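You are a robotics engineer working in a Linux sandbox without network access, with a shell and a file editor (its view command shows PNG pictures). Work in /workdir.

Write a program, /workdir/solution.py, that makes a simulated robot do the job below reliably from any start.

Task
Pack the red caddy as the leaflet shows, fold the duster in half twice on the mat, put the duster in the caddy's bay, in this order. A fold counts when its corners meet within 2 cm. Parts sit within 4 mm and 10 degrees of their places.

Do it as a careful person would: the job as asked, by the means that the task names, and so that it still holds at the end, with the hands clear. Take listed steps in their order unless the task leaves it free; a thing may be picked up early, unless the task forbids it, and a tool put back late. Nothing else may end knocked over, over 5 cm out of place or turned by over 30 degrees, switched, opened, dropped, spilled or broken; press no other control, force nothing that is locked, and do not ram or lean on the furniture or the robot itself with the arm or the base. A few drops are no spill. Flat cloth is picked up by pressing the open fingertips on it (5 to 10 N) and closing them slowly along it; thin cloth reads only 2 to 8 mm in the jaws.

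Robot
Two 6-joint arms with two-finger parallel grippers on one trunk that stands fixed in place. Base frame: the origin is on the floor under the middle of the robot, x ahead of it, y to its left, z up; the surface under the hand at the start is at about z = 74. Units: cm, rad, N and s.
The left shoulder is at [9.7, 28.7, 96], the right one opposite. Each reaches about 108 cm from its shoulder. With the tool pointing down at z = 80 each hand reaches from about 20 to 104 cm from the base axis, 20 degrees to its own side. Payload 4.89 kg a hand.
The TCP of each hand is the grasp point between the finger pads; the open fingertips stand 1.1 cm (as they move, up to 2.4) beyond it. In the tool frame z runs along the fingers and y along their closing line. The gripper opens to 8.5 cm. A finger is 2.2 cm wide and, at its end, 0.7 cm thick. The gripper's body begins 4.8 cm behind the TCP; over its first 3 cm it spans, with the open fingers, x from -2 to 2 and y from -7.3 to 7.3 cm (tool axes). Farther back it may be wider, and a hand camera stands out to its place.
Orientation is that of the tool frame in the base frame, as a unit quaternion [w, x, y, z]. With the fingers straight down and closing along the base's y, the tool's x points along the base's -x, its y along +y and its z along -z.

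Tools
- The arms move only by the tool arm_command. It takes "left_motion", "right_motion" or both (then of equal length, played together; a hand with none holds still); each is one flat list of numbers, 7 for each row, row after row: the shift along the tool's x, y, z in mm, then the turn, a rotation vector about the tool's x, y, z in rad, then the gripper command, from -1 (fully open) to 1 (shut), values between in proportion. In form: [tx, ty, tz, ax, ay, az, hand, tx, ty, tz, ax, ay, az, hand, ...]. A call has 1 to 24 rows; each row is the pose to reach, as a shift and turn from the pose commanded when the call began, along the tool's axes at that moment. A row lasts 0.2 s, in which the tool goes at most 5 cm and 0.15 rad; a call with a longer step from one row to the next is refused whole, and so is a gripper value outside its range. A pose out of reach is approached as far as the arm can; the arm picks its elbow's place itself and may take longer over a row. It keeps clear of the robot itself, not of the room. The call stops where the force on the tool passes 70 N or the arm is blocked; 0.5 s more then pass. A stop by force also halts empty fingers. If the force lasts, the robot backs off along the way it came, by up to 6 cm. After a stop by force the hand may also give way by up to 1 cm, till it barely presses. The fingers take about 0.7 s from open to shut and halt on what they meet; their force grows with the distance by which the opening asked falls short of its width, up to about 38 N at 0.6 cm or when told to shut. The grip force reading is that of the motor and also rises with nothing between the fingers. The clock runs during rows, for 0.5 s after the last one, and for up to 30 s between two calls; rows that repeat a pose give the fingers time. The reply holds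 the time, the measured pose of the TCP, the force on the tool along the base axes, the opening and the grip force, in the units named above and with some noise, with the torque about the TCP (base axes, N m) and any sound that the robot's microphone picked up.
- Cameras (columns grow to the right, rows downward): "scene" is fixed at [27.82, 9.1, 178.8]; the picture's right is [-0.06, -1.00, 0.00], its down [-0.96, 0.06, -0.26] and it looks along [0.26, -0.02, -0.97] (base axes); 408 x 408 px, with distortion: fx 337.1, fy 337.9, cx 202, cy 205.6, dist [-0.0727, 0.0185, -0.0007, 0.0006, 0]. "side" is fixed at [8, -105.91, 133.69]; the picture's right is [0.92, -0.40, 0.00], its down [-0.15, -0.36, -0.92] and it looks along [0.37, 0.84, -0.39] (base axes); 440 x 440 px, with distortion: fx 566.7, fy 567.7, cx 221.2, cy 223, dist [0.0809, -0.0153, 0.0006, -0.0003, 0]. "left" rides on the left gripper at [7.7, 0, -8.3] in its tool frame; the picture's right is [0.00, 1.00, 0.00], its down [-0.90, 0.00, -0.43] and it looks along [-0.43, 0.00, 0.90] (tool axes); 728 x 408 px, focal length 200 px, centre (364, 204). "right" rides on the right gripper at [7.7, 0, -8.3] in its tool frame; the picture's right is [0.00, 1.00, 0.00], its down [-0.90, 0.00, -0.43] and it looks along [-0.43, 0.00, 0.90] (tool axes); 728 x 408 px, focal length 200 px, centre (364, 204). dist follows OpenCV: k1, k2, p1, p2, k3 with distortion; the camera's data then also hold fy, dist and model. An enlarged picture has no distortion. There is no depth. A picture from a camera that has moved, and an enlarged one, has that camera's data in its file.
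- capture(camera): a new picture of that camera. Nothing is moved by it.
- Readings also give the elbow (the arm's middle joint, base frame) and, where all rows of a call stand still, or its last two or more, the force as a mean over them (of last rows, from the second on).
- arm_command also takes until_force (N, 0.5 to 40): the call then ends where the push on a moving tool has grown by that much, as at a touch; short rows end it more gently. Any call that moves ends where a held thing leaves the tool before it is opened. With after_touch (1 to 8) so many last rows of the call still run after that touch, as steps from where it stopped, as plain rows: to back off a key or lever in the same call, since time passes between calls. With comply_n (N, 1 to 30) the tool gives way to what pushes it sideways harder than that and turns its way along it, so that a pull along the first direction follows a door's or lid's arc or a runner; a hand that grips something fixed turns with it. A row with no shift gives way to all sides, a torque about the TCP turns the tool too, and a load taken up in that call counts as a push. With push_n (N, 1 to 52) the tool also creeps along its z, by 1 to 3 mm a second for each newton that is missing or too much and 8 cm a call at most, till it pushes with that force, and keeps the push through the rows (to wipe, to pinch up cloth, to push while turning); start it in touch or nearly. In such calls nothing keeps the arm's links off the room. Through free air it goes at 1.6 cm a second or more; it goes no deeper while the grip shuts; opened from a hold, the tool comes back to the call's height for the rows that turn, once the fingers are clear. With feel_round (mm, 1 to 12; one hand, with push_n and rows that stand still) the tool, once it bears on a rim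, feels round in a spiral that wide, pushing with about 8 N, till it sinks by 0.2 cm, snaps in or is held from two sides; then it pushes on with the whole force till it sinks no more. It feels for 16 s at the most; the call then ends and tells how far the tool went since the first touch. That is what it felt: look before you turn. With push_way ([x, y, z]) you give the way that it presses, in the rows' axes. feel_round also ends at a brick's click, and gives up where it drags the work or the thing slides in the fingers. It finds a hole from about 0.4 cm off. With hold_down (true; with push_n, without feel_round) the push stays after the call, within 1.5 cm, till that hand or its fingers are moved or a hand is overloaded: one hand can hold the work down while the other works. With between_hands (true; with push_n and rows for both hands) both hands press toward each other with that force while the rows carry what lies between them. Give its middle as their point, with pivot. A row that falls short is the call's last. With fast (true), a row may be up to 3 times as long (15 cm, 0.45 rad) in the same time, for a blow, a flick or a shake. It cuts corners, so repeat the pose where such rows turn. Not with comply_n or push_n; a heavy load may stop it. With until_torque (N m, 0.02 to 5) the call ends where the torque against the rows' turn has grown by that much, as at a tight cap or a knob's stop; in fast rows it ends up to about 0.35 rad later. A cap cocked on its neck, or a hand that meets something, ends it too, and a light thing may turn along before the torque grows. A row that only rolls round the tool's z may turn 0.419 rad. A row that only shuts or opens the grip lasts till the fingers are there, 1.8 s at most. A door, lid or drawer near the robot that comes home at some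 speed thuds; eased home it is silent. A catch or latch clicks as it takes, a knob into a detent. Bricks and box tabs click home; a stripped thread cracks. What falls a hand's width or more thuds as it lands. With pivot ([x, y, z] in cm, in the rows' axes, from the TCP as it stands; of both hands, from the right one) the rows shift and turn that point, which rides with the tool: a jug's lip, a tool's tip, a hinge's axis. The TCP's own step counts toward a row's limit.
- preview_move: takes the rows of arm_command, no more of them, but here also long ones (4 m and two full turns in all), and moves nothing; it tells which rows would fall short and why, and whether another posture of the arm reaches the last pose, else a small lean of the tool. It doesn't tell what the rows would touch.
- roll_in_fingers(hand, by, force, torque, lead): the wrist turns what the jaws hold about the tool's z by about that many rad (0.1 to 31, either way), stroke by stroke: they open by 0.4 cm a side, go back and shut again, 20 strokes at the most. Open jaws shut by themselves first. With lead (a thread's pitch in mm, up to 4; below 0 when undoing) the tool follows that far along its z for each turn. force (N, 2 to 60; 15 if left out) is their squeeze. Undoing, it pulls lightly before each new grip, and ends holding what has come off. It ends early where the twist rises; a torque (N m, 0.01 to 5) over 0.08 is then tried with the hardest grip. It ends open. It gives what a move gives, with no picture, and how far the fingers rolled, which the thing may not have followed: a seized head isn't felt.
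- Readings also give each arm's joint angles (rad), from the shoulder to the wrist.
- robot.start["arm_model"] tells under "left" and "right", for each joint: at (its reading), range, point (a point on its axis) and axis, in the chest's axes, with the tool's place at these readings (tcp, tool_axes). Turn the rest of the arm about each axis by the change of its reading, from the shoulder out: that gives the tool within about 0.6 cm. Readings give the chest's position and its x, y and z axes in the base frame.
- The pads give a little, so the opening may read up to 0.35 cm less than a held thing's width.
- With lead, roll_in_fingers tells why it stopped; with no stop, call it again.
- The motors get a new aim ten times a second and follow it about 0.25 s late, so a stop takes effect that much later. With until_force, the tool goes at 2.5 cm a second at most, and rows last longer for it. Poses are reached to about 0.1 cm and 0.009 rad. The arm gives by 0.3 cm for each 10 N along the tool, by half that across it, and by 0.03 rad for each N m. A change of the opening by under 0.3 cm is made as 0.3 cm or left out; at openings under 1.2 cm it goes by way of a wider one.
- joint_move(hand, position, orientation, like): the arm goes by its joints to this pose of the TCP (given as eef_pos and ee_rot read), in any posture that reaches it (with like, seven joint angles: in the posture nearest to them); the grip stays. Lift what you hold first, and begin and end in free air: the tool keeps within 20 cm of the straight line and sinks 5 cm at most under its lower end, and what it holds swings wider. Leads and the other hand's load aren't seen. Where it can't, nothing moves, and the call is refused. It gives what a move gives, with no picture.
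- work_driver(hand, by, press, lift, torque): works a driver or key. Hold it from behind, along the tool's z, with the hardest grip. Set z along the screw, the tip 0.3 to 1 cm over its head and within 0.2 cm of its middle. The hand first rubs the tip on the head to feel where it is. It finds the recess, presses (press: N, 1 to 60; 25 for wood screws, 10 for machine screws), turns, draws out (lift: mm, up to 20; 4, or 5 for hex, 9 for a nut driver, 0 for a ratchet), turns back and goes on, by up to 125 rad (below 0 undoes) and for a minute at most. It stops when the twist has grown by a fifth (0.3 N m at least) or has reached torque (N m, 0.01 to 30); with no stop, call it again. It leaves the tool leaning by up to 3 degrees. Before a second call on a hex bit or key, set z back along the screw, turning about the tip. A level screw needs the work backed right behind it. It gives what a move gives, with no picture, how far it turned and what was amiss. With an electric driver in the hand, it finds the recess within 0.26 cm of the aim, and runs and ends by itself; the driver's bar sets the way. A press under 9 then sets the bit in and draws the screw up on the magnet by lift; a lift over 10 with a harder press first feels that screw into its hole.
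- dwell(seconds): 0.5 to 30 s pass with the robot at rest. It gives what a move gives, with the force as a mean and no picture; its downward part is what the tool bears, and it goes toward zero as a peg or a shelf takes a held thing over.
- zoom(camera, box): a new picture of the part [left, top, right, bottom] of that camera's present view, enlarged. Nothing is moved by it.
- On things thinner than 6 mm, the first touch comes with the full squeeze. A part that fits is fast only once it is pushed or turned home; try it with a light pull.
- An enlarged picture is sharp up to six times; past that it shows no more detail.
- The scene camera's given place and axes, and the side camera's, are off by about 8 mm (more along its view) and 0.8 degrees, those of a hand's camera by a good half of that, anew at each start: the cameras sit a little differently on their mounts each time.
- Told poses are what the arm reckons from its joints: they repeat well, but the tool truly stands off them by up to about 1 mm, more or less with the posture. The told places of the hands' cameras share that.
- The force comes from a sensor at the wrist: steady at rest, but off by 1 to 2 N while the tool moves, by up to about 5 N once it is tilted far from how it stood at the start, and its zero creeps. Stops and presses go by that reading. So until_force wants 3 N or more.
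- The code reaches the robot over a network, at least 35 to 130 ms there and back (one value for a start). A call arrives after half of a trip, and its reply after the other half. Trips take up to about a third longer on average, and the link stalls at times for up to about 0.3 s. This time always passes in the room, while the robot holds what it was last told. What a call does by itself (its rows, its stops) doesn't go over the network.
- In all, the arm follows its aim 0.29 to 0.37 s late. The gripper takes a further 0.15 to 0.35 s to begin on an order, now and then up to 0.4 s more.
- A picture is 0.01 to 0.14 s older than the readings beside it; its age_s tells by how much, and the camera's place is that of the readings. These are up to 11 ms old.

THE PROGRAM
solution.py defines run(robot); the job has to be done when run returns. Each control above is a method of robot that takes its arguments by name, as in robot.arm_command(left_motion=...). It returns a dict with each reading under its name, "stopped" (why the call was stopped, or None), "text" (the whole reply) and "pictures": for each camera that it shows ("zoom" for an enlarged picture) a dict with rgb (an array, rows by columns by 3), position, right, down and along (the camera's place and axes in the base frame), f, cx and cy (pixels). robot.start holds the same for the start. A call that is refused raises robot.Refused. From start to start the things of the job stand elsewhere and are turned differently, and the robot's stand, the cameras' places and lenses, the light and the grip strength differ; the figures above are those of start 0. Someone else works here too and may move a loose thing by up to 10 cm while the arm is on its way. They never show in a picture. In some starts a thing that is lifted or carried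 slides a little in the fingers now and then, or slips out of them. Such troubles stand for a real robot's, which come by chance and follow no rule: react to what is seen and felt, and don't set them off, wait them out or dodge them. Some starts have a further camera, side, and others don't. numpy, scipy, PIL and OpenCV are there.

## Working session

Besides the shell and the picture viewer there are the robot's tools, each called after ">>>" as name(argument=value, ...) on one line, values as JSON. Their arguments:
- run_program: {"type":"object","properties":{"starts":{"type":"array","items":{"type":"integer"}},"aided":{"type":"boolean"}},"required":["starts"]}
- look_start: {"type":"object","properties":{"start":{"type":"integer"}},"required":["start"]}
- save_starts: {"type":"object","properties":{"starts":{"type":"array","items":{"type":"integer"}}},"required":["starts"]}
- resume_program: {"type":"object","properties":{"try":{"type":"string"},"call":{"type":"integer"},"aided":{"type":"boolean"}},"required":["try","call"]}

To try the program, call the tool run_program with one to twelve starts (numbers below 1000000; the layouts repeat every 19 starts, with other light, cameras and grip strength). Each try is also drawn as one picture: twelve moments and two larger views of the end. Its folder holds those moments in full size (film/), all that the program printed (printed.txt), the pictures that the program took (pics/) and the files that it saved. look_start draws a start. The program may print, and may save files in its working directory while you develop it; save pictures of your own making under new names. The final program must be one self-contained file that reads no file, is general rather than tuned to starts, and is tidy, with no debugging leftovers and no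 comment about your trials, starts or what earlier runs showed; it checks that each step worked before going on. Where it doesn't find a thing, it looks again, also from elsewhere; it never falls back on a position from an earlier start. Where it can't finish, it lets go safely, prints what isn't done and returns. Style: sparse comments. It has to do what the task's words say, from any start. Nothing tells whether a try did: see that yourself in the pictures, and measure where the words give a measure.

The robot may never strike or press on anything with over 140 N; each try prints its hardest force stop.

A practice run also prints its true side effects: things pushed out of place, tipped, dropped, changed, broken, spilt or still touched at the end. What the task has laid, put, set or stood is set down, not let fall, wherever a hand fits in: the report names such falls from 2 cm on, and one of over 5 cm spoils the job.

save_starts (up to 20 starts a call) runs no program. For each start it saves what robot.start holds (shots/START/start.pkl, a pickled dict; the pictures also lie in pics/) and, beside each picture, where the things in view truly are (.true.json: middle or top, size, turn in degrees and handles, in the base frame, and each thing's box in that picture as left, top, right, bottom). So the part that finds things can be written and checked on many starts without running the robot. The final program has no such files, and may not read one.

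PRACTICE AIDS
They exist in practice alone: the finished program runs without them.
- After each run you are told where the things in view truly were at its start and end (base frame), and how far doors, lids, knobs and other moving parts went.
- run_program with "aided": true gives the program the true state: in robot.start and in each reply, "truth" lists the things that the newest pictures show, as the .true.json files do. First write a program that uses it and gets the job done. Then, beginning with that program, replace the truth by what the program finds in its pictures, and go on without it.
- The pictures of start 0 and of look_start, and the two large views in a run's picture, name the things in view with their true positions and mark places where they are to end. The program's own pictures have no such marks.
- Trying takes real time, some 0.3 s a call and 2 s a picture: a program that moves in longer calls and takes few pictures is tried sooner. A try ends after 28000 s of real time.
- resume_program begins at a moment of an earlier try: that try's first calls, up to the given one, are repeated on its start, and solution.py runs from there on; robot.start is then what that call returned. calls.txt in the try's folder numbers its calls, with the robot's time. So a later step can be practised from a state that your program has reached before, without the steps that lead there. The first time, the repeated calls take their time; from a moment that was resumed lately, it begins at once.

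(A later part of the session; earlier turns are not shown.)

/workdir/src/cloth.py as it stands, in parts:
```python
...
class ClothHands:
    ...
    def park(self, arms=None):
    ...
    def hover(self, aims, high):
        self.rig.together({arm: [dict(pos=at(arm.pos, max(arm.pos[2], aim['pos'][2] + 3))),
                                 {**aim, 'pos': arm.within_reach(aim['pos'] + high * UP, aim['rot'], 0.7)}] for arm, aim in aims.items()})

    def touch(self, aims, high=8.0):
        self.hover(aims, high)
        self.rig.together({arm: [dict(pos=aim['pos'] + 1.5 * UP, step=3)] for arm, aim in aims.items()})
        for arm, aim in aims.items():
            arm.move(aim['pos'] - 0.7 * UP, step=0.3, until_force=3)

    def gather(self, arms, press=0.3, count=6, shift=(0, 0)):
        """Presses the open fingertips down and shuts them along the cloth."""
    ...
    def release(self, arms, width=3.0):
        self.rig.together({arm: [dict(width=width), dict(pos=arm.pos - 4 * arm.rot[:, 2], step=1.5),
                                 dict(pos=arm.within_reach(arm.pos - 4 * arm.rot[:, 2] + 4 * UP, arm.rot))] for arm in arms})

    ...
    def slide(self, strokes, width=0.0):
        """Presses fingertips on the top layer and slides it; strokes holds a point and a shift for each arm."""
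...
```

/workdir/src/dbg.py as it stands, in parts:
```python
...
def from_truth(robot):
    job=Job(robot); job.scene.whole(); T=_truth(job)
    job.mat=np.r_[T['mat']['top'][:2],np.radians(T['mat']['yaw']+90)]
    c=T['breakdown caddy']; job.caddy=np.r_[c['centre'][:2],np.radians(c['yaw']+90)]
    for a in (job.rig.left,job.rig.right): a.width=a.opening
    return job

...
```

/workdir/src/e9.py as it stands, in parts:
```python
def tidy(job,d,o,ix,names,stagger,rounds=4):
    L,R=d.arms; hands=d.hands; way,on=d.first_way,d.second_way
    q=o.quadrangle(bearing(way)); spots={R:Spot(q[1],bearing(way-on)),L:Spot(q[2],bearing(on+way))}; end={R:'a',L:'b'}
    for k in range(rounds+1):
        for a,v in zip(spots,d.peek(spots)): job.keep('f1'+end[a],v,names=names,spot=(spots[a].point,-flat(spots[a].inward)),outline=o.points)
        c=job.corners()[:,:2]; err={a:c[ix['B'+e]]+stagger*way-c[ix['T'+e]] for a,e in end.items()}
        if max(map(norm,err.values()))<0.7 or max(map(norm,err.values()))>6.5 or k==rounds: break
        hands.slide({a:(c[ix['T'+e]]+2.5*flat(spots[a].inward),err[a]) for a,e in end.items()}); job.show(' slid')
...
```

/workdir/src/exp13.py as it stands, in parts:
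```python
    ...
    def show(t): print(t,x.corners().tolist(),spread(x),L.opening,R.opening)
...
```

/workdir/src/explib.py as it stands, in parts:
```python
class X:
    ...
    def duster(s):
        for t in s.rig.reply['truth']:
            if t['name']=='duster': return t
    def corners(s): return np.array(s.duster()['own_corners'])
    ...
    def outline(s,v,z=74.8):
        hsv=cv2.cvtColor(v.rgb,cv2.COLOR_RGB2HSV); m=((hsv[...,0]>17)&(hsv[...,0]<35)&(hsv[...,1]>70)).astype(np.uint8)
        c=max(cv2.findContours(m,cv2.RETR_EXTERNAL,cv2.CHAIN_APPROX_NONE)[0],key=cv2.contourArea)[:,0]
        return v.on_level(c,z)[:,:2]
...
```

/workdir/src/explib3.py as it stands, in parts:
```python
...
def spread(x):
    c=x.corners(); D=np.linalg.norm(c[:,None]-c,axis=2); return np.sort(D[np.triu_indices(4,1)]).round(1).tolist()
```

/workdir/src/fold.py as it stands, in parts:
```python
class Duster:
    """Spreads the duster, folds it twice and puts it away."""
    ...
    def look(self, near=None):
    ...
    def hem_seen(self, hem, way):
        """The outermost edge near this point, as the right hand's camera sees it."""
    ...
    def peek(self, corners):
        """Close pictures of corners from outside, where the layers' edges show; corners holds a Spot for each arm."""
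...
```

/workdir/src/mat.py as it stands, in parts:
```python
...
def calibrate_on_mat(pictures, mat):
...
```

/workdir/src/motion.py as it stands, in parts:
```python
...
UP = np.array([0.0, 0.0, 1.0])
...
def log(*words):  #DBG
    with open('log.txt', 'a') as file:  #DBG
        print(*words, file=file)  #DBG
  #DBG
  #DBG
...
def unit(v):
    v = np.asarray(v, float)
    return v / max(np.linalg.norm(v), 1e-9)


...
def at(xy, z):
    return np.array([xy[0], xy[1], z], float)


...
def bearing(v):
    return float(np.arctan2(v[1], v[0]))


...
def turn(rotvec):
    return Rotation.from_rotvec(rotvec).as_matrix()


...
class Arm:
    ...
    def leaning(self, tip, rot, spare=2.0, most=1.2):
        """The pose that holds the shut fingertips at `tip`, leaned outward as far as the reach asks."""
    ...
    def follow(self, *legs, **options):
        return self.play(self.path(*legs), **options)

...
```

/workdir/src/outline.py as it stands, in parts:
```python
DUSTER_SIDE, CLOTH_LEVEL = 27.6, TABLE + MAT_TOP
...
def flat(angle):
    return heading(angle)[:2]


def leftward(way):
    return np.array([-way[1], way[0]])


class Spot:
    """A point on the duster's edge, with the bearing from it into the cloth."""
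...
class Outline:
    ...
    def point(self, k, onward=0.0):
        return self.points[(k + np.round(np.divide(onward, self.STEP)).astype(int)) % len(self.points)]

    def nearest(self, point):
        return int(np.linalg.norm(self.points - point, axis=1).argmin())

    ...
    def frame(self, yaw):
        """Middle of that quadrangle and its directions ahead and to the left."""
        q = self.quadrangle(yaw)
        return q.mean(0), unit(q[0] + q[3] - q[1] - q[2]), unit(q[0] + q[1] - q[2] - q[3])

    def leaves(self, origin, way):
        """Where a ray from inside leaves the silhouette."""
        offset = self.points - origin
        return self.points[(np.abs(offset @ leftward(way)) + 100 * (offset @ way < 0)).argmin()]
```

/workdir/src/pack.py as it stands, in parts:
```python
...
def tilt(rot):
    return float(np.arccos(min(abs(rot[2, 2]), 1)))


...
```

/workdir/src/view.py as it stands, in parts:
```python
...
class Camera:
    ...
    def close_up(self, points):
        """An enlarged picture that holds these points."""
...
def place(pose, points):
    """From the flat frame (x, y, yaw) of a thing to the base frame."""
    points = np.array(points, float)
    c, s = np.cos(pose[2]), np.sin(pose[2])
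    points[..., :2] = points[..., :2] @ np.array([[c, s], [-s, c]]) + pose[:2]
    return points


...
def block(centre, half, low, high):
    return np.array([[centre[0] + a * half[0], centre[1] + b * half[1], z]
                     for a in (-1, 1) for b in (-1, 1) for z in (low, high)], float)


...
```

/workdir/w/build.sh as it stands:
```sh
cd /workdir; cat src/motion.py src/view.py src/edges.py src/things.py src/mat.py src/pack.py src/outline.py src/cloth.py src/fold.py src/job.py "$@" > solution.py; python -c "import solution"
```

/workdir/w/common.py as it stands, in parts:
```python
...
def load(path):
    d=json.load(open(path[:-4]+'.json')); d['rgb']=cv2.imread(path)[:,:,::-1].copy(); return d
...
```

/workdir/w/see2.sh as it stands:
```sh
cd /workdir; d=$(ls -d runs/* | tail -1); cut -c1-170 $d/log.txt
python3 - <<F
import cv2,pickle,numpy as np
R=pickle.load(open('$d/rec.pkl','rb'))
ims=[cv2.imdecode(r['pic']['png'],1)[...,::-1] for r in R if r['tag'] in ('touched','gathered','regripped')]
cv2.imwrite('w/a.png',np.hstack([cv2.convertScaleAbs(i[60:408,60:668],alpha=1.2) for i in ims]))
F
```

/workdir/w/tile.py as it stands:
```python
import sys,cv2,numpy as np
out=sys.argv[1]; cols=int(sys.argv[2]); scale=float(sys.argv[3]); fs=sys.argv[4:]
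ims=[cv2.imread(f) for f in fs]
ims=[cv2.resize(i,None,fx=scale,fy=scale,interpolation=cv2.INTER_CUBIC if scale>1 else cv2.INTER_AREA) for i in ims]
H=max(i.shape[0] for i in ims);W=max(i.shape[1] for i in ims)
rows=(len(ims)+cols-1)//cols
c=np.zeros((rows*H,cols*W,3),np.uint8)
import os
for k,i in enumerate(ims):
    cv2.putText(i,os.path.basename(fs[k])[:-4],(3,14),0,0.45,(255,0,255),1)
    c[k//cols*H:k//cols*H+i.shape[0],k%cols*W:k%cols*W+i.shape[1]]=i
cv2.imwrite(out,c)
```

>>> resume_program(try="047_start13", call=279, aided=true)

```text
start 13: the program ran to its end; ended at 624 s after 69 calls; force stops 0; side effects: none; picture: runs/054_start13/film.png
truly, at the start (base frame, cm): breakdown caddy middle [76.5, -38.5, 75.3], turned -90.0 degrees; chain lube can middle [86.0, -18.5, 79.4], turned -90.0 degrees; brake fluid bottle middle [86.0, 3.5, 78.4], turned -90.0 degrees; bulb carton middle [86.0, -7.5, 77.3], turned -90.0 degrees; patch tin middle [75.5, -7.5, 75.7], turned -90.0 degrees; fuse carton middle [65.5, -18.5, 75.6], turned -90.0 degrees; tape roll middle [75.5, 3.5, 75.4], turned -90.0 degrees; spark plug carton middle [75.5, -18.5, 75.6], turned -90.0 degrees; box spanner middle [65.5, -2.5, 75.5], turned -90.0 degrees; duster middle [92.3, 24.4, 76.0], its own corners [[85.7, 31.3, 75.3], [90.9, 24.9, 74.2], [88.4, 19.4, 77.6], [97.4, 33.9, 74.1]], 29% lying open; mat top [75.5, -7.5, 74.5], turned -90.0 degrees; caddy's bay top [67.9, -38.5, 74.3], turned -90.0 degrees; rubber mat middle [75.5, -7.5, 74.2], turned -90.0 degrees
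truly, at the end (base frame, cm): breakdown caddy middle [76.5, -38.5, 75.3], turned -90.0 degrees; chain lube can middle [91.2, -32.3, 80.3], turned -90.0 degrees; brake fluid bottle middle [91.2, -38.5, 79.3], turned -90.0 degrees; bulb carton middle [91.0, -44.7, 78.2], turned -90.0 degrees; patch tin middle [85.0, -32.4, 76.6], turned -90.0 degrees; fuse carton middle [85.0, -38.7, 76.5], turned -90.0 degrees; tape roll middle [85.2, -44.7, 76.3], turned -90.0 degrees; spark plug carton middle [79.5, -33.8, 76.5], turned -90.0 degrees; box spanner middle [79.6, -43.3, 76.4], turned -90.0 degrees; duster middle [77.4, -7.5, 75.7], its own corners [[85.1, -10.7, 75.8], [86.3, -9.3, 75.7], [86.6, -11.0, 74.9], [85.3, -9.6, 75.6]], 24% lying open; mat top [75.5, -7.5, 74.5], turned -90.0 degrees; caddy's bay top [67.9, -38.5, 74.3], turned -90.0 degrees; rubber mat middle [75.5, -7.5, 74.2], turned -90.0 degrees; leaflet middle [106.7, -14.8, 87.3], turned -89.0 degrees
```

```bash
cd /workdir; sh w/see2.sh
```

```text
start t518 Ba(-14.1,6.4,0.9) Bb(13.3,7.6,0.1) Ta(-11.6,5.8,0.5) Tb(15.2,4.0,0.7) [2.6, 4.1]
 slid t534 Ba(-14.3,6.4,0.1) Bb(13.3,7.6,0.1) Ta(-14.0,6.2,0.3) Tb(12.9,7.8,0.8) [0.4, 0.8]
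TIDY 354 t541 Ba(-14.3,6.4,0.1) Bb(13.3,7.6,0.1) Ta(-14.0,6.2,0.3) Tb(12.9,7.8,0.8) [0.4, 0.8]
ironed t570 Ba(-14.2,6.4,0.1) Bb(13.3,7.6,0.1) Ta(-13.9,5.8,0.3) Tb(12.9,7.6,0.7) [0.7, 0.8]
pushed t588 Ba(-14.2,6.4,0.2) Bb(13.3,7.6,0.1) Ta(-13.4,5.5,0.3) Tb(12.5,7.4,0.8) [1.1, 1.2]
hem 0.25
 touched t598 Ba(-14.2,6.4,0.2) Bb(13.3,7.6,0.1) Ta(-13.4,5.5,0.3) Tb(12.5,7.4,0.8) [1.1, 1.2]
 gathered [5.2, 0.27] t605 Ba(-13.3,7.2,0.2) Bb(11.1,9.0,0.1) Ta(-12.8,6.0,0.3) Tb(10.5,8.9,0.7) [0.9, 1.3]
 gathered [0.0, 0.27] t609 Ba(-13.2,7.1,0.2) Bb(11.1,9.0,0.1) Ta(-12.8,6.0,0.3) Tb(10.5,8.9,0.7) [0.9, 1.2]
   hang t610 Ba(-12.2,7.8,0.2) Bb(11.0,9.1,0.1) Ta(-11.7,6.6,0.3) Tb(9.7,9.1,0.6) [1.2, 1.4]
   laid [0.0, 0.2] t617 Ba(6.5,11.6,0.4) Bb(7.5,10.2,1.3) Ta(6.6,9.7,1.1) Tb(5.5,10.3,1.2) 2.0
FOLD2 180 t621 Ba(6.6,11.6,0.4) Bb(7.6,10.2,1.2) Ta(6.7,9.7,1.1) Tb(5.8,10.3,1.3) 2.0
```

View /workdir/w/a.png

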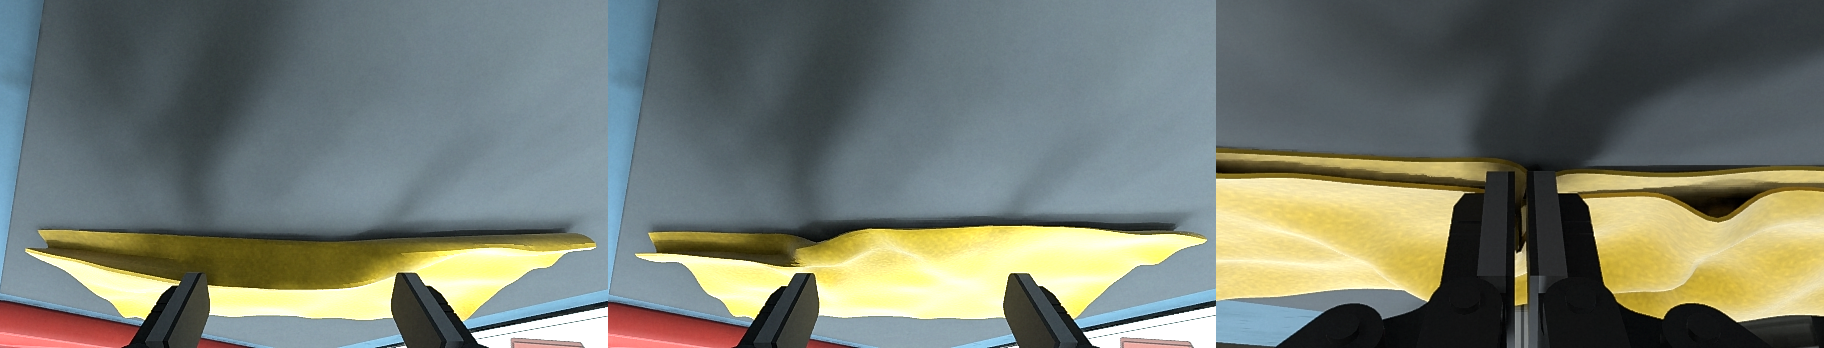

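```bash
cd /workdir; d=runs/054_start13; ls $d/film; python3 w/tile.py w/a.png 2 1.0 $(ls $d/pics/*zoom.png | tail -2)
```

```text
00_517s.png
01_517s.png
02_517s.png
03_517s.png
04_517s.png
05_544s.png
06_544s.png
07_574s.png
08_574s.png
09_605s.png
10_605s.png
11_624s.png
```

View /workdir/w/a.png

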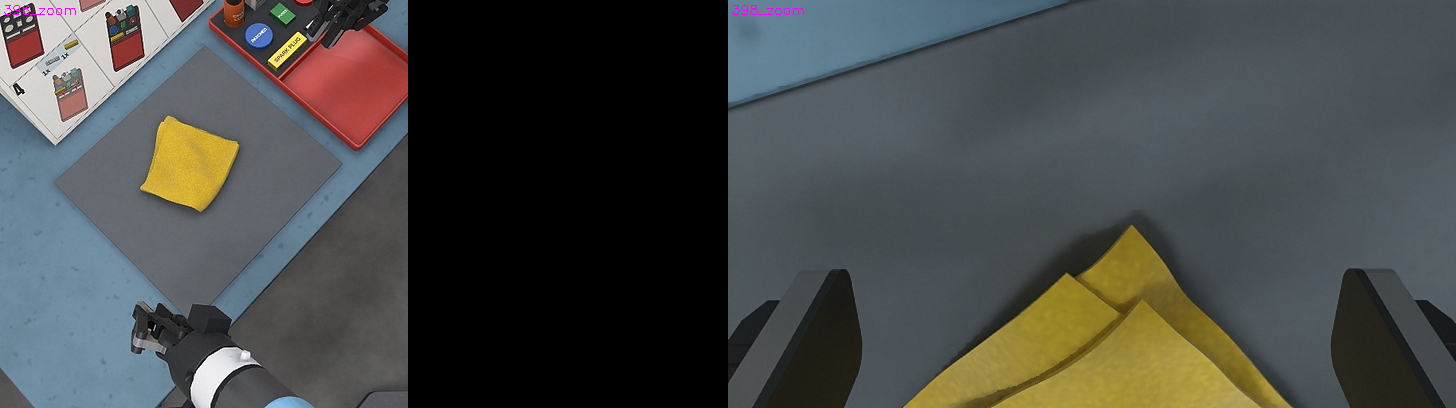

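```bash
cd /workdir; cat > src/e10.py <<'F'

def fold2h(job,d,outline,inset=-0.15,lean=0.6,width=5.2,press=0.25,unlean=0.6,top=21,run=4,shake=0,push=1.8,tiltend=0.7,drop=17):
    hands=d.hands; R=d.arms[1]
    middle, way, onward = outline.frame(bearing(d.first_way))
    hem = outline.leaves(middle, -way)
    def aim(edge, inset, lean): return hands.aim(R, edge + way * (inset + 1.1 * np.cos(lean)), bearing(onward), width, -way, lean=lean)
    def pic(tag): job.keep(tag,job.hand_camera.close_up(block(hands.tip(R),(5,5),hands.tip(R)[2]-2,hands.tip(R)[2]+2)))
    if push:
        hands.hover({R:aim(hem,0,0)},8)
        hands.slide({R:(hem+1.3*way,push*way)},5.6); job.show('pushed')
    hands.hover({R: aim(hem, 0, lean)}, 3)
    seen = d.hem_seen(hem, way); log('hem',round((seen-hem)@way,2))
    hands.touch({R: aim(seen, inset, lean)}, 3); pic('touched')
    hands.gather([R], press=press); job.show(f' gathered {R.opening}'); pic('gathered')
    tip,rot=hands.tip(R)[:2],R.rot; over=np.cross(UP,at(onward,0))
    up=turn(at(onward,0)*unlean*np.sign(np.cross(at(onward,0),at(way,0))[2])*-1)@rot
    def leg(xy,h,tilt,step,rot=up,**k): return dict(**R.leaning(at(xy,CLOTH_LEVEL+h),turn(over*tilt)@rot,1.0),step=step,**k)
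    side=-way*(6.9*(1-unlean/0.7))
    end=d.site[:2]+(drop/2-1)*onward+side; start=end-(drop+run)*onward
    R.follow(leg(tip+2*way,6,0,1.5,rot),leg(tip+6*way,top,0,1.5),leg(start,top,0,2.5),dict(count=2))
    if shake: R.follow(*[leg(start+s*onward,top,0,14) for s in (shake,shake,-shake,-shake,shake,shake,0,0,0,0,0)],fast=True)
    job.show(f'   hang tilt {tilt(R.rot):.2f} tip {((hands.tip(R)[:2]-d.site[:2])@np.array([-onward,-way]).T).round(1)}')
    job.keep('hang',Camera(job.rig,'side').close_up(block(start,(10,10),74,96)))
    R.follow(leg(start,drop+1.5,0,1.5),leg((start+end)/2,drop/2+1.2,tiltend*0.45,1.5),leg(end,1.6,tiltend,1.5))
    job.show(f'   laid {R.opening}')
    hands.release([R],2.4)
def run(robot):
    job=from_truth(robot); job.hand_camera.fix=np.array(FIX); d=Duster(job); way,on=d.first_way,d.second_way
    d.hands.park()
    job.scene.fix=calibrate_on_mat([job.scene.close_up(place(job.mat,block((0,0),(22,24),74,76))).picture],job.mat)
    ix={n:i for i,n in NAMES.items()}; job.frame=(d.site[:2],-on,-way,NAMES); job.show('start')
    o=d.look()
    if STAGGER is not None: tidy(job,d,o,ix,NAMES,STAGGER); o=d.look(); job.show(f'TIDY {o.area:.0f}')
    fold2h(job,d,o,**P); o=d.look(); job.show(f'FOLD2 {o.area:.0f}')
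    job.keep('end',job.scene.close_up(block(o.centre,(14,14),74,75)))
    c=job.corners().mean(0)[:2]; k=o.nearest(c+2*unit(c-o.centre))
    job.keep('end',d.peek({d.arms[1]:Spot(o.point(k),bearing(o.centre-c))})[0])
F
cat > w/see3.sh <<'F'
cd /workdir; d=$(ls -d runs/* | tail -1); cut -c1-170 $d/log.txt
python3 - <<E
import cv2,pickle,numpy as np
R=pickle.load(open('$d/rec.pkl','rb'))
ims=[cv2.imdecode(r['pic']['png'],1)[...,::-1] for r in R if r['tag'] in '${1:-touched hang end}'.split()]
ims=[i[:,130:600] if i.shape[1]>600 else i for i in ims]
cv2.imwrite('w/a.png',np.hstack([cv2.resize(i,(i.shape[1]*340//i.shape[0],340),interpolation=cv2.INTER_AREA) for i in ims]))
E
F
cat > w/p.py <<'F'
NAMES={0:'Tb',1:'Bb',2:'Ba',3:'Ta'}; FIX=[-0.009,0.002,0.002,-0.125,-0.041,-0.364]
STAGGER=0.1; P=dict(push=0)
F
sh w/build.sh src/dbg.py src/e9.py src/e10.py w/p.py
```

```text
(no output)
```

>>> resume_program(try="047_start13", call=279, aided=true)

```text
start 13: the program ran to its end; ended at 579 s after 39 calls; force stops 0; side effects: none; picture: runs/055_start13/film.png
truly, at the start (base frame, cm): breakdown caddy middle [76.5, -38.5, 75.3], turned -90.0 degrees; chain lube can middle [86.0, -18.5, 79.4], turned -90.0 degrees; brake fluid bottle middle [86.0, 3.5, 78.4], turned -90.0 degrees; bulb carton middle [86.0, -7.5, 77.3], turned -90.0 degrees; patch tin middle [75.5, -7.5, 75.7], turned -90.0 degrees; fuse carton middle [65.5, -18.5, 75.6], turned -90.0 degrees; tape roll middle [75.5, 3.5, 75.4], turned -90.0 degrees; spark plug carton middle [75.5, -18.5, 75.6], turned -90.0 degrees; box spanner middle [65.5, -2.5, 75.5], turned -90.0 degrees; duster middle [92.3, 24.4, 76.0], its own corners [[85.7, 31.3, 75.3], [90.9, 24.9, 74.2],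 [88.4, 19.4, 77.6], [97.4, 33.9, 74.1]], 29% lying open; mat top [75.5, -7.5, 74.5], turned -90.0 degrees; caddy's bay top [67.9, -38.5, 74.3], turned -90.0 degrees; rubber mat middle [75.5, -7.5, 74.2], turned -90.0 degrees
truly, at the end (base frame, cm): breakdown caddy middle [76.5, -38.5, 75.3], turned -90.0 degrees; chain lube can middle [91.2, -32.3, 80.3], turned -90.0 degrees; brake fluid bottle middle [91.2, -38.5, 79.3], turned -90.0 degrees; bulb carton middle [91.0, -44.7, 78.2], turned -90.0 degrees; patch tin middle [85.0, -32.4, 76.6], turned -90.0 degrees; fuse carton middle [85.0, -38.7, 76.5], turned -90.0 degrees; tape roll middle [85.2, -44.7, 76.3], turned -90.0 degrees; spark plug carton middle [79.5, -33.8, 76.5], turned -90.0 degrees; box spanner middle [79.6, -43.3, 76.4], turned -90.0 degrees; duster middle [76.7, -5.1, 75.6], its own corners [[80.7, -11.3, 76.5], [88.3, -3.9, 74.6], [68.8, -6.5, 74.8], [77.1, -6.1, 74.7]], 29% lying open; mat top [75.5, -7.5, 74.5], turned -90.0 degrees; caddy's bay top [67.9, -38.5, 74.3], turned -90.0 degrees; rubber mat middle [75.5, -7.5, 74.2], turned -90.0 degrees; leaflet middle [106.7, -14.8, 87.3], turned -89.0 degrees
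```

```bash
cd /workdir; sh w/see3.sh
```

```text
start t518 Ba(-14.1,6.4,0.9) Bb(13.3,7.6,0.1) Ta(-11.6,5.8,0.5) Tb(15.2,4.0,0.7) [2.6, 4.1]
 slid t534 Ba(-14.3,6.4,0.1) Bb(13.3,7.6,0.1) Ta(-14.0,6.2,0.3) Tb(12.9,7.8,0.8) [0.4, 0.8]
TIDY 354 t541 Ba(-14.3,6.4,0.1) Bb(13.3,7.6,0.1) Ta(-14.0,6.2,0.3) Tb(12.9,7.8,0.8) [0.4, 0.8]
hem 0.3
 gathered 0.17 t558 Ba(-14.0,6.6,0.1) Bb(12.9,7.8,0.1) Ta(-13.4,6.4,0.3) Tb(11.6,8.6,0.7) [0.7, 1.7]
   hang tilt 0.08 tip [13.5  0.9] t563 Ba(-2.8,-4.1,0.5) Bb(12.8,7.8,0.1) Ta(11.3,5.9,10.3) Tb(13.1,8.0,10.6) [2.7, 10.5]
   laid 0.14 t569 Ba(-2.8,-4.2,0.3) Bb(12.9,7.8,0.1) Ta(3.4,1.4,0.2) Tb(2.4,7.5,1.9) [6.4, 8.3]
FOLD2 215 t575 Ba(-2.8,-4.2,0.3) Bb(12.9,7.8,0.1) Ta(3.4,1.4,0.2) Tb(2.3,7.6,2.0) [6.6, 8.3]
```

View /workdir/w/a.png

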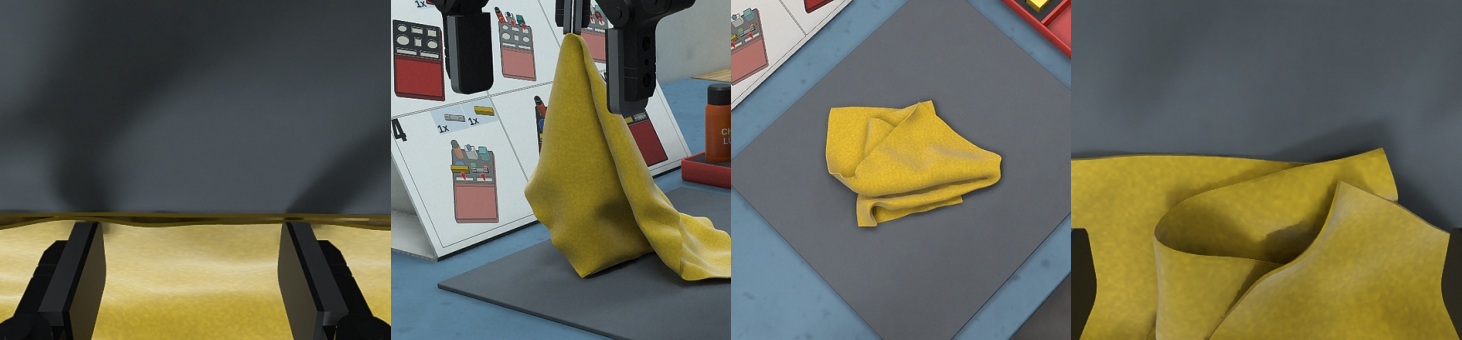

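```bash
cd /workdir; sed -i 's/push=0/push=1.8/' w/p.py; sh w/build.sh src/dbg.py src/e9.py src/e10.py w/p.py
```

```text
(no output)
```

>>> resume_program(try="047_start13", call=279, aided=true)

```text
start 13: the program ran to its end; ended at 582 s after 44 calls; force stops 0; side effects: none; picture: runs/056_start13/film.png
truly, at the start (base frame, cm): breakdown caddy middle [76.5, -38.5, 75.3], turned -90.0 degrees; chain lube can middle [86.0, -18.5, 79.4], turned -90.0 degrees; brake fluid bottle middle [86.0, 3.5, 78.4], turned -90.0 degrees; bulb carton middle [86.0, -7.5, 77.3], turned -90.0 degrees; patch tin middle [75.5, -7.5, 75.7], turned -90.0 degrees; fuse carton middle [65.5, -18.5, 75.6], turned -90.0 degrees; tape roll middle [75.5, 3.5, 75.4], turned -90.0 degrees; spark plug carton middle [75.5, -18.5, 75.6], turned -90.0 degrees; box spanner middle [65.5, -2.5, 75.5], turned -90.0 degrees; duster middle [92.3, 24.4, 76.0], its own corners [[85.7, 31.3, 75.3], [90.9, 24.9, 74.2], [88.4, 19.4, 77.6], [97.4, 33.9, 74.1]], 29% lying open; mat top [75.5, -7.5, 74.5], turned -90.0 degrees; caddy's bay top [67.9, -38.5, 74.3], turned -90.0 degrees; rubber mat middle [75.5, -7.5, 74.2], turned -90.0 degrees
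truly, at the end (base frame, cm): breakdown caddy middle [76.5, -38.5, 75.3], turned -90.0 degrees; chain lube can middle [91.2, -32.3, 80.3], turned -90.0 degrees; brake fluid bottle middle [91.2, -38.5, 79.3], turned -90.0 degrees; bulb carton middle [91.0, -44.7, 78.2], turned -90.0 degrees; patch tin middle [85.0, -32.4, 76.6], turned -90.0 degrees; fuse carton middle [85.0, -38.7, 76.5], turned -90.0 degrees; tape roll middle [85.2, -44.7, 76.3], turned -90.0 degrees; spark plug carton middle [79.5, -33.8, 76.5], turned -90.0 degrees; box spanner middle [79.6, -43.3, 76.4], turned -90.0 degrees; duster middle [73.3, -5.9, 75.4], its own corners [[80.9, -9.9, 75.9], [81.1, -10.0, 75.1], [81.1, -11.4, 74.6], [80.4, -9.4, 74.8]], 26% lying open; mat top [75.5, -7.5, 74.5], turned -90.0 degrees; caddy's bay top [67.9, -38.5, 74.3], turned -90.0 degrees; rubber mat middle [75.5, -7.5, 74.2], turned -90.0 degrees; leaflet middle [106.7, -14.8, 87.3], turned -89.0 degrees
```

```bash
cd /workdir; sh w/see3.sh
```

```text
start t518 Ba(-14.1,6.4,0.9) Bb(13.3,7.6,0.1) Ta(-11.6,5.8,0.5) Tb(15.2,4.0,0.7) [2.6, 4.1]
 slid t534 Ba(-14.3,6.4,0.1) Bb(13.3,7.6,0.1) Ta(-13.9,6.2,0.3) Tb(12.9,8.0,0.7) [0.5, 0.8]
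TIDY 356 t541 Ba(-14.3,6.4,0.1) Bb(13.3,7.6,0.1) Ta(-13.9,6.2,0.3) Tb(12.9,8.0,0.8) [0.5, 0.9]
pushed t551 Ba(-14.3,6.4,0.1) Bb(13.3,7.6,0.1) Ta(-13.6,5.9,0.3) Tb(12.7,8.0,0.7) [0.8, 0.9]
hem 0.25
 gathered 0.31 t562 Ba(-13.3,7.1,0.1) Bb(11.7,8.5,0.1) Ta(-12.7,6.6,0.3) Tb(11.4,8.7,0.7) [0.7, 0.8]
   hang tilt 0.08 tip [13.5  0.9] t567 Ba(12.4,9.4,10.6) Bb(13.2,8.4,10.1) Ta(12.4,7.1,10.5) Tb(14.7,8.3,10.6) 2.6
   laid 0.27 t572 Ba(2.5,8.0,0.1) Bb(3.5,7.0,0.6) Ta(3.3,6.2,0.2) Tb(3.4,6.8,1.4) 2.0
FOLD2 193 t579 Ba(2.5,8.0,0.1) Bb(3.5,7.0,0.6) Ta(3.4,6.1,0.3) Tb(3.4,6.8,1.4) 2.1
```

View /workdir/w/a.png

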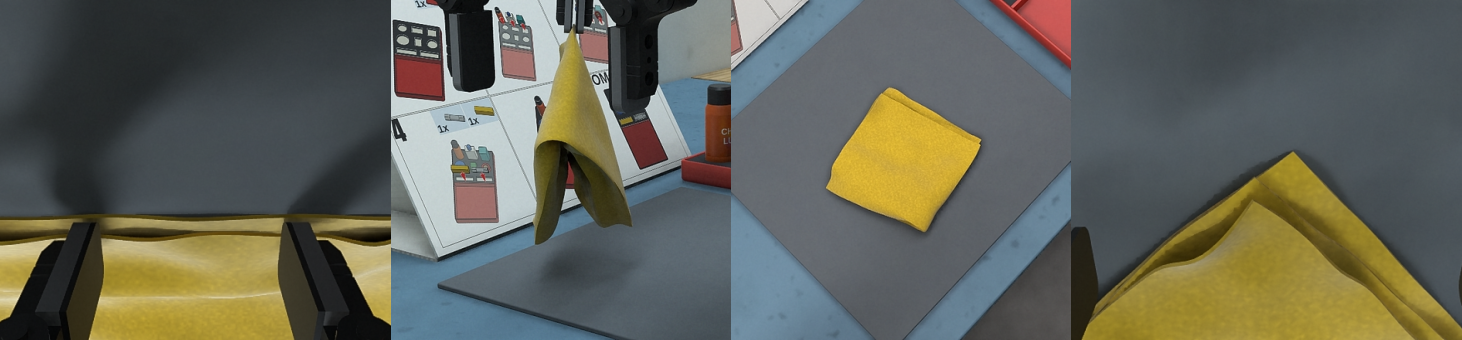

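```bash
cd /workdir; cat > src/e11.py <<'F'

def grip_hem(job,d,outline,inset=-0.15,lean=0.6,width=5.2,press=0.25,push=1.8):
    hands=d.hands; R=d.arms[1]
    middle, way, onward = outline.frame(bearing(d.first_way))
    hem = outline.leaves(middle, -way)
    def aim(edge, inset, lean): return hands.aim(R, edge + way * (inset + 1.1 * np.cos(lean)), bearing(onward), width, -way, lean=lean)
    def pic(tag): job.keep(tag,job.hand_camera.close_up(block(hands.tip(R),(5,5),hands.tip(R)[2]-2,hands.tip(R)[2]+2)))
    if push:
        hands.hover({R:aim(hem,0,0)},8)
        hands.slide({R:(hem+1.3*way,push*way)},5.6); job.show('pushed')
    hands.hover({R: aim(hem, 0, lean)}, 3)
    seen = d.hem_seen(hem, way); log('hem',round((seen-hem)@way,2))
    hands.touch({R: aim(seen, inset, lean)}, 3); pic('touched')
    hands.gather([R], press=press); job.show(f' gathered {R.opening}')
    tip=hands.tip(R)[:2]
    R.follow(dict(**R.leaning(at(tip+2*way,80.5),R.rot,1.0),step=1.5))
    return way,onward,R.rot
def rel4(job,ix):
    c=job.corners(); H=job.duster.hands.tip(job.rig.right); m=c.mean(0); u=unit(m-H)
    if abs(u[2])>0.7: w=-at(job.duster.first_way,0); w=unit(w-u*(w@u))
    else: w=at(leftward(u[:2]),0)*np.sign(leftward(u[:2])@-job.duster.first_way)
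    return ' '.join(f"{n}({(c[i]-m)@u:.1f},{(c[i]-m)@w:.1f},{(c[i]-m)@np.cross(u,w):.1f})" for n,i in sorted(ix.items()))+f' {job.spread()[-1]}'
def relay(job,d,ix,way,onward,rot,unlean=0.6,top=21,run=4,shake=None,tiltend=0.7,drop=17,sign=1,skew=0,step=1.5):
    hands=d.hands; R=d.arms[1]
    up=turn(at(onward,0)*unlean*np.sign(np.cross(at(onward,0),at(way,0))[2])*-1)@rot
    go=sign*flat(bearing(onward)+skew); over=np.cross(UP,at(go,0))
    def leg(xy,h,tilt,step,**k): return dict(**R.leaning(at(xy,CLOTH_LEVEL+h),turn(over*tilt)@up,1.0),step=step,**k)
    end=d.site[:2]+(drop/2-1)*go; start=end-(drop+run)*go
    R.follow(leg((hands.tip(R)[:2]+d.site[:2])/2,top*0.7,0,1.5),leg(d.site[:2],top,0,1.5),leg(start,top,0,2.5),dict(count=2))
    if shake is not None:
        v=shake[0]*onward+shake[1]*way
        R.follow(*[leg(start+s*v,top+3+s*shake[2],0,14) for s in (1,-1,1,-1,1,-1,1,-1,0,0,0,0,0)],fast=True)
    log('   hang',rel4(job,ix))
    R.follow(leg(start,drop+1.5,0,step),leg((start+end)/2,drop/2+1.2,tiltend*0.45,step),leg(end,1.6,tiltend,step))
    log('   laid',rel4(job,ix),R.opening)
def run(robot):
    job=from_truth(robot); job.hand_camera.fix=np.array(FIX); job.duster=d=Duster(job); way,on=d.first_way,d.second_way
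    d.hands.park()
    job.scene.fix=calibrate_on_mat([job.scene.close_up(place(job.mat,block((0,0),(22,24),74,76))).picture],job.mat)
    ix={n:i for i,n in NAMES.items()}; job.frame=(d.site[:2],-on,-way,NAMES); job.show('start')
    o=d.look()
    if STAGGER is not None: tidy(job,d,o,ix,NAMES,STAGGER); o=d.look(); job.show(f'TIDY {o.area:.0f}')
    g=grip_hem(job,d,o,**P)
    for v in VAR: log(v); relay(job,d,ix,*g,**v)
    d.hands.release([d.arms[1]],2.4)
    o=d.look(); job.show(f'FOLD2 {o.area:.0f}')
    job.keep('end',job.scene.close_up(block(o.centre,(14,14),74,75)))
F
cat > w/p.py <<'F'
NAMES={0:'Tb',1:'Bb',2:'Ba',3:'Ta'}; FIX=[-0.009,0.002,0.002,-0.125,-0.041,-0.364]
STAGGER=0.1; P=dict(push=1.8)
VAR=[{},{},dict(sign=-1,tiltend=0.4),dict(run=10),dict(shake=(3,0,0)),dict(shake=(0,3,0)),dict(shake=(0,0,3)),dict(unlean=0),dict(unlean=1.0),dict(skew=0.5),dict(skew=-0.5),{}]
F
sh w/build.sh src/dbg.py src/e9.py src/e11.py w/p.py
```

```text
(no output)
```

>>> resume_program(try="047_start13", call=279, aided=true)

```text
start 13: the program ran to its end; ended at 713 s after 67 calls; force stops 0; side effects: none; picture: runs/057_start13/film.png
truly, at the start (base frame, cm): breakdown caddy middle [76.5, -38.5, 75.3], turned -90.0 degrees; chain lube can middle [86.0, -18.5, 79.4], turned -90.0 degrees; brake fluid bottle middle [86.0, 3.5, 78.4], turned -90.0 degrees; bulb carton middle [86.0, -7.5, 77.3], turned -90.0 degrees; patch tin middle [75.5, -7.5, 75.7], turned -90.0 degrees; fuse carton middle [65.5, -18.5, 75.6], turned -90.0 degrees; tape roll middle [75.5, 3.5, 75.4], turned -90.0 degrees; spark plug carton middle [75.5, -18.5, 75.6], turned -90.0 degrees; box spanner middle [65.5, -2.5, 75.5], turned -90.0 degrees; duster middle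 [92.3, 24.4, 76.0], its own corners [[85.7, 31.3, 75.3], [90.9, 24.9, 74.2], [88.4, 19.4, 77.6], [97.4, 33.9, 74.1]], 29% lying open; mat top [75.5, -7.5, 74.5], turned -90.0 degrees; caddy's bay top [67.9, -38.5, 74.3], turned -90.0 degrees; rubber mat middle [75.5, -7.5, 74.2], turned -90.0 degrees
truly, at the end (base frame, cm): breakdown caddy middle [76.5, -38.5, 75.3], turned -90.0 degrees; chain lube can middle [91.2, -32.3, 80.3], turned -90.0 degrees; brake fluid bottle middle [91.2, -38.5, 79.3], turned -90.0 degrees; bulb carton middle [91.0, -44.7, 78.2], turned -90.0 degrees; patch tin middle [85.0, -32.4, 76.6], turned -90.0 degrees; fuse carton middle [85.0, -38.7, 76.5], turned -90.0 degrees; tape roll middle [85.2, -44.7, 76.3], turned -90.0 degrees; spark plug carton middle [79.5, -33.8, 76.5], turned -90.0 degrees; box spanner middle [79.6, -43.3, 76.4], turned -90.0 degrees; duster middle [75.7, -5.1, 75.8], its own corners [[82.0, -8.9, 75.8], [80.1, -10.3, 74.6], [76.7, -8.0, 74.6], [77.3, -1.3, 74.6]], 25% lying open; mat top [75.5, -7.5, 74.5], turned -90.0 degrees; caddy's bay top [67.9, -38.5, 74.3], turned -90.0 degrees
```

```bash
cd /workdir; sh w/see3.sh
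```

```text
start t518 Ba(-14.1,6.4,0.9) Bb(13.3,7.6,0.1) Ta(-11.6,5.8,0.5) Tb(15.2,4.0,0.7) [2.6, 4.1]
 slid t534 Ba(-14.3,6.4,0.1) Bb(13.3,7.6,0.1) Ta(-14.0,6.2,0.3) Tb(12.9,7.8,0.8) [0.4, 0.8]
TIDY 354 t541 Ba(-14.3,6.4,0.1) Bb(13.3,7.6,0.1) Ta(-14.0,6.2,0.3) Tb(12.9,7.8,0.8) [0.4, 0.8]
pushed t553 Ba(-14.3,6.4,0.4) Bb(13.3,7.6,0.1) Ta(-13.6,4.7,0.3) Tb(12.5,7.4,0.7) [1.0, 1.8]
hem 0.3
 gathered 0.24 t564 Ba(-13.1,7.3,0.3) Bb(11.9,8.3,0.1) Ta(-12.7,5.4,0.3) Tb(11.6,8.1,0.8) [0.8, 1.9]
{}
   hang Ba(0.4,1.3,1.2) Bb(0.2,-0.1,0.1) Ta(-0.4,-1.3,0.6) Tb(-0.2,0.1,-2.0) 3.5
   laid Ba(0.0,2.2,0.6) Bb(0.2,0.7,-0.0) Ta(-0.7,-3.2,0.2) Tb(0.5,0.3,-0.8) 5.5 0.2
{}
   hang Ba(0.3,0.8,1.9) Bb(-0.1,0.7,-0.2) Ta(-0.2,-2.1,0.1) Tb(0.0,0.6,-1.8) 3.7
   laid Ba(0.3,0.5,0.7) Bb(0.0,1.6,-0.2) Ta(-0.7,-3.0,0.7) Tb(0.4,0.9,-1.2) 4.7 0.2
{'sign': -1, 'tiltend': 0.4}
   hang Ba(0.3,0.4,1.8) Bb(-0.0,1.2,-0.6) Ta(-0.3,-2.6,1.1) Tb(0.0,1.0,-2.4) 5.0
   laid Ba(0.1,1.5,0.5) Bb(-0.3,1.3,0.1) Ta(-0.2,-2.6,-0.1) Tb(0.4,-0.2,-0.5) 4.2 0.2
{'run': 10}
   hang Ba(0.1,1.1,0.9) Bb(-0.5,2.1,-0.4) Ta(0.0,-3.3,1.3) Tb(0.4,0.1,-1.7) 5.7
   laid Ba(0.1,0.9,0.5) Bb(-0.2,2.6,-0.2) Ta(-0.6,-3.8,0.6) Tb(0.6,0.2,-0.9) 6.5 0.17
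{'shake': (3, 0, 0)}
   hang Ba(-0.2,0.2,2.1) Bb(-0.6,3.3,-0.5) Ta(0.2,-3.4,0.9) Tb(0.6,-0.1,-2.5) 6.9
   laid Ba(0.1,1.7,0.4) Bb(0.2,3.0,-0.6) Ta(-1.5,-4.9,0.5) Tb(1.2,0.2,-0.3) 8.2 0.17
{'shake': (0, 3, 0)}
   hang Ba(-0.0,1.5,1.9) Bb(-0.6,3.2,-0.8) Ta(-0.1,-4.8,1.2) Tb(0.8,0.1,-2.3) 8.3
   laid Ba(0.2,3.1,0.6) Bb(0.6,3.2,-0.6) Ta(-2.6,-6.5,0.0) Tb(1.9,0.2,-0.1) 10.2 0.17
{'shake': (0, 0, 3)}
   hang Ba(-0.1,2.0,2.1) Bb(-0.7,3.3,0.1) Ta(-0.2,-5.8,0.6) Tb(0.9,0.5,-2.8) 9.2
   laid Ba(0.0,3.2,0.6) Bb(0.2,3.7,-0.7) Ta(-2.2,-7.5,0.3) Tb(2.0,0.7,-0.2) 11.5 0.17
{'unlean': 0}
   hang Ba(-0.2,1.1,2.7) Bb(-0.6,2.7,-0.7) Ta(0.4,-2.6,2.4) Tb(0.4,-1.2,-4.3) 7.4
   laid Ba(-0.5,2.6,0.4) Bb(-0.2,3.4,-0.2) Ta(-1.1,-5.4,0.5) Tb(1.8,-0.6,-0.6) 8.8 0.17
{'unlean': 1.0}
   hang Ba(-0.7,1.1,2.8) Bb(-1.0,3.5,0.9) Ta(0.4,-5.5,-0.8) Tb(1.4,0.8,-3.0) 9.2
   laid Ba(-0.5,3.1,0.9) Bb(0.1,4.4,-0.3) Ta(-1.9,-8.2,-0.5) Tb(2.4,0.7,-0.1) 12.7 0.17
{'skew': 0.5}
   hang Ba(-0.8,0.3,3.2) Bb(-1.0,4.8,0.7) Ta(0.3,-6.7,-1.2) Tb(1.5,1.6,-2.8) 11.7
   laid Ba(-2.6,-0.0,0.8) Bb(-1.6,2.4,1.3) Ta(2.0,-5.7,0.1) Tb(2.2,3.3,-2.2) 9.2 0.17
{'skew': -0.5}
   hang Ba(-1.0,-0.5,1.6) Bb(-1.7,3.3,1.9) Ta(1.4,-5.6,-0.5) Tb(1.3,2.7,-2.9) 9.7
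   laid Ba(-1.2,-0.1,0.4) Bb(-1.3,4.0,0.4) Ta(-0.0,-5.2,-0.2) Tb(2.4,1.4,-0.5) 9.4 0.17
{}
   hang Ba(-1.1,-0.5,1.7) Bb(-1.7,3.9,2.0) Ta(1.0,-5.6,-0.9) Tb(1.8,2.2,-2.8) 10.3
   laid Ba(-2.4,-0.3,0.6) Bb(-0.4,3.3,0.4) Ta(1.1,-6.0,0.1) Tb(1.6,3.0,-1.0) 9.4 0.17
FOLD2 190 t713 Ba(1.8,2.5,0.1) Bb(2.5,6.5,0.1) Ta(6.9,-1.8,0.1) Tb(4.9,6.9,1.3) 9.4
```

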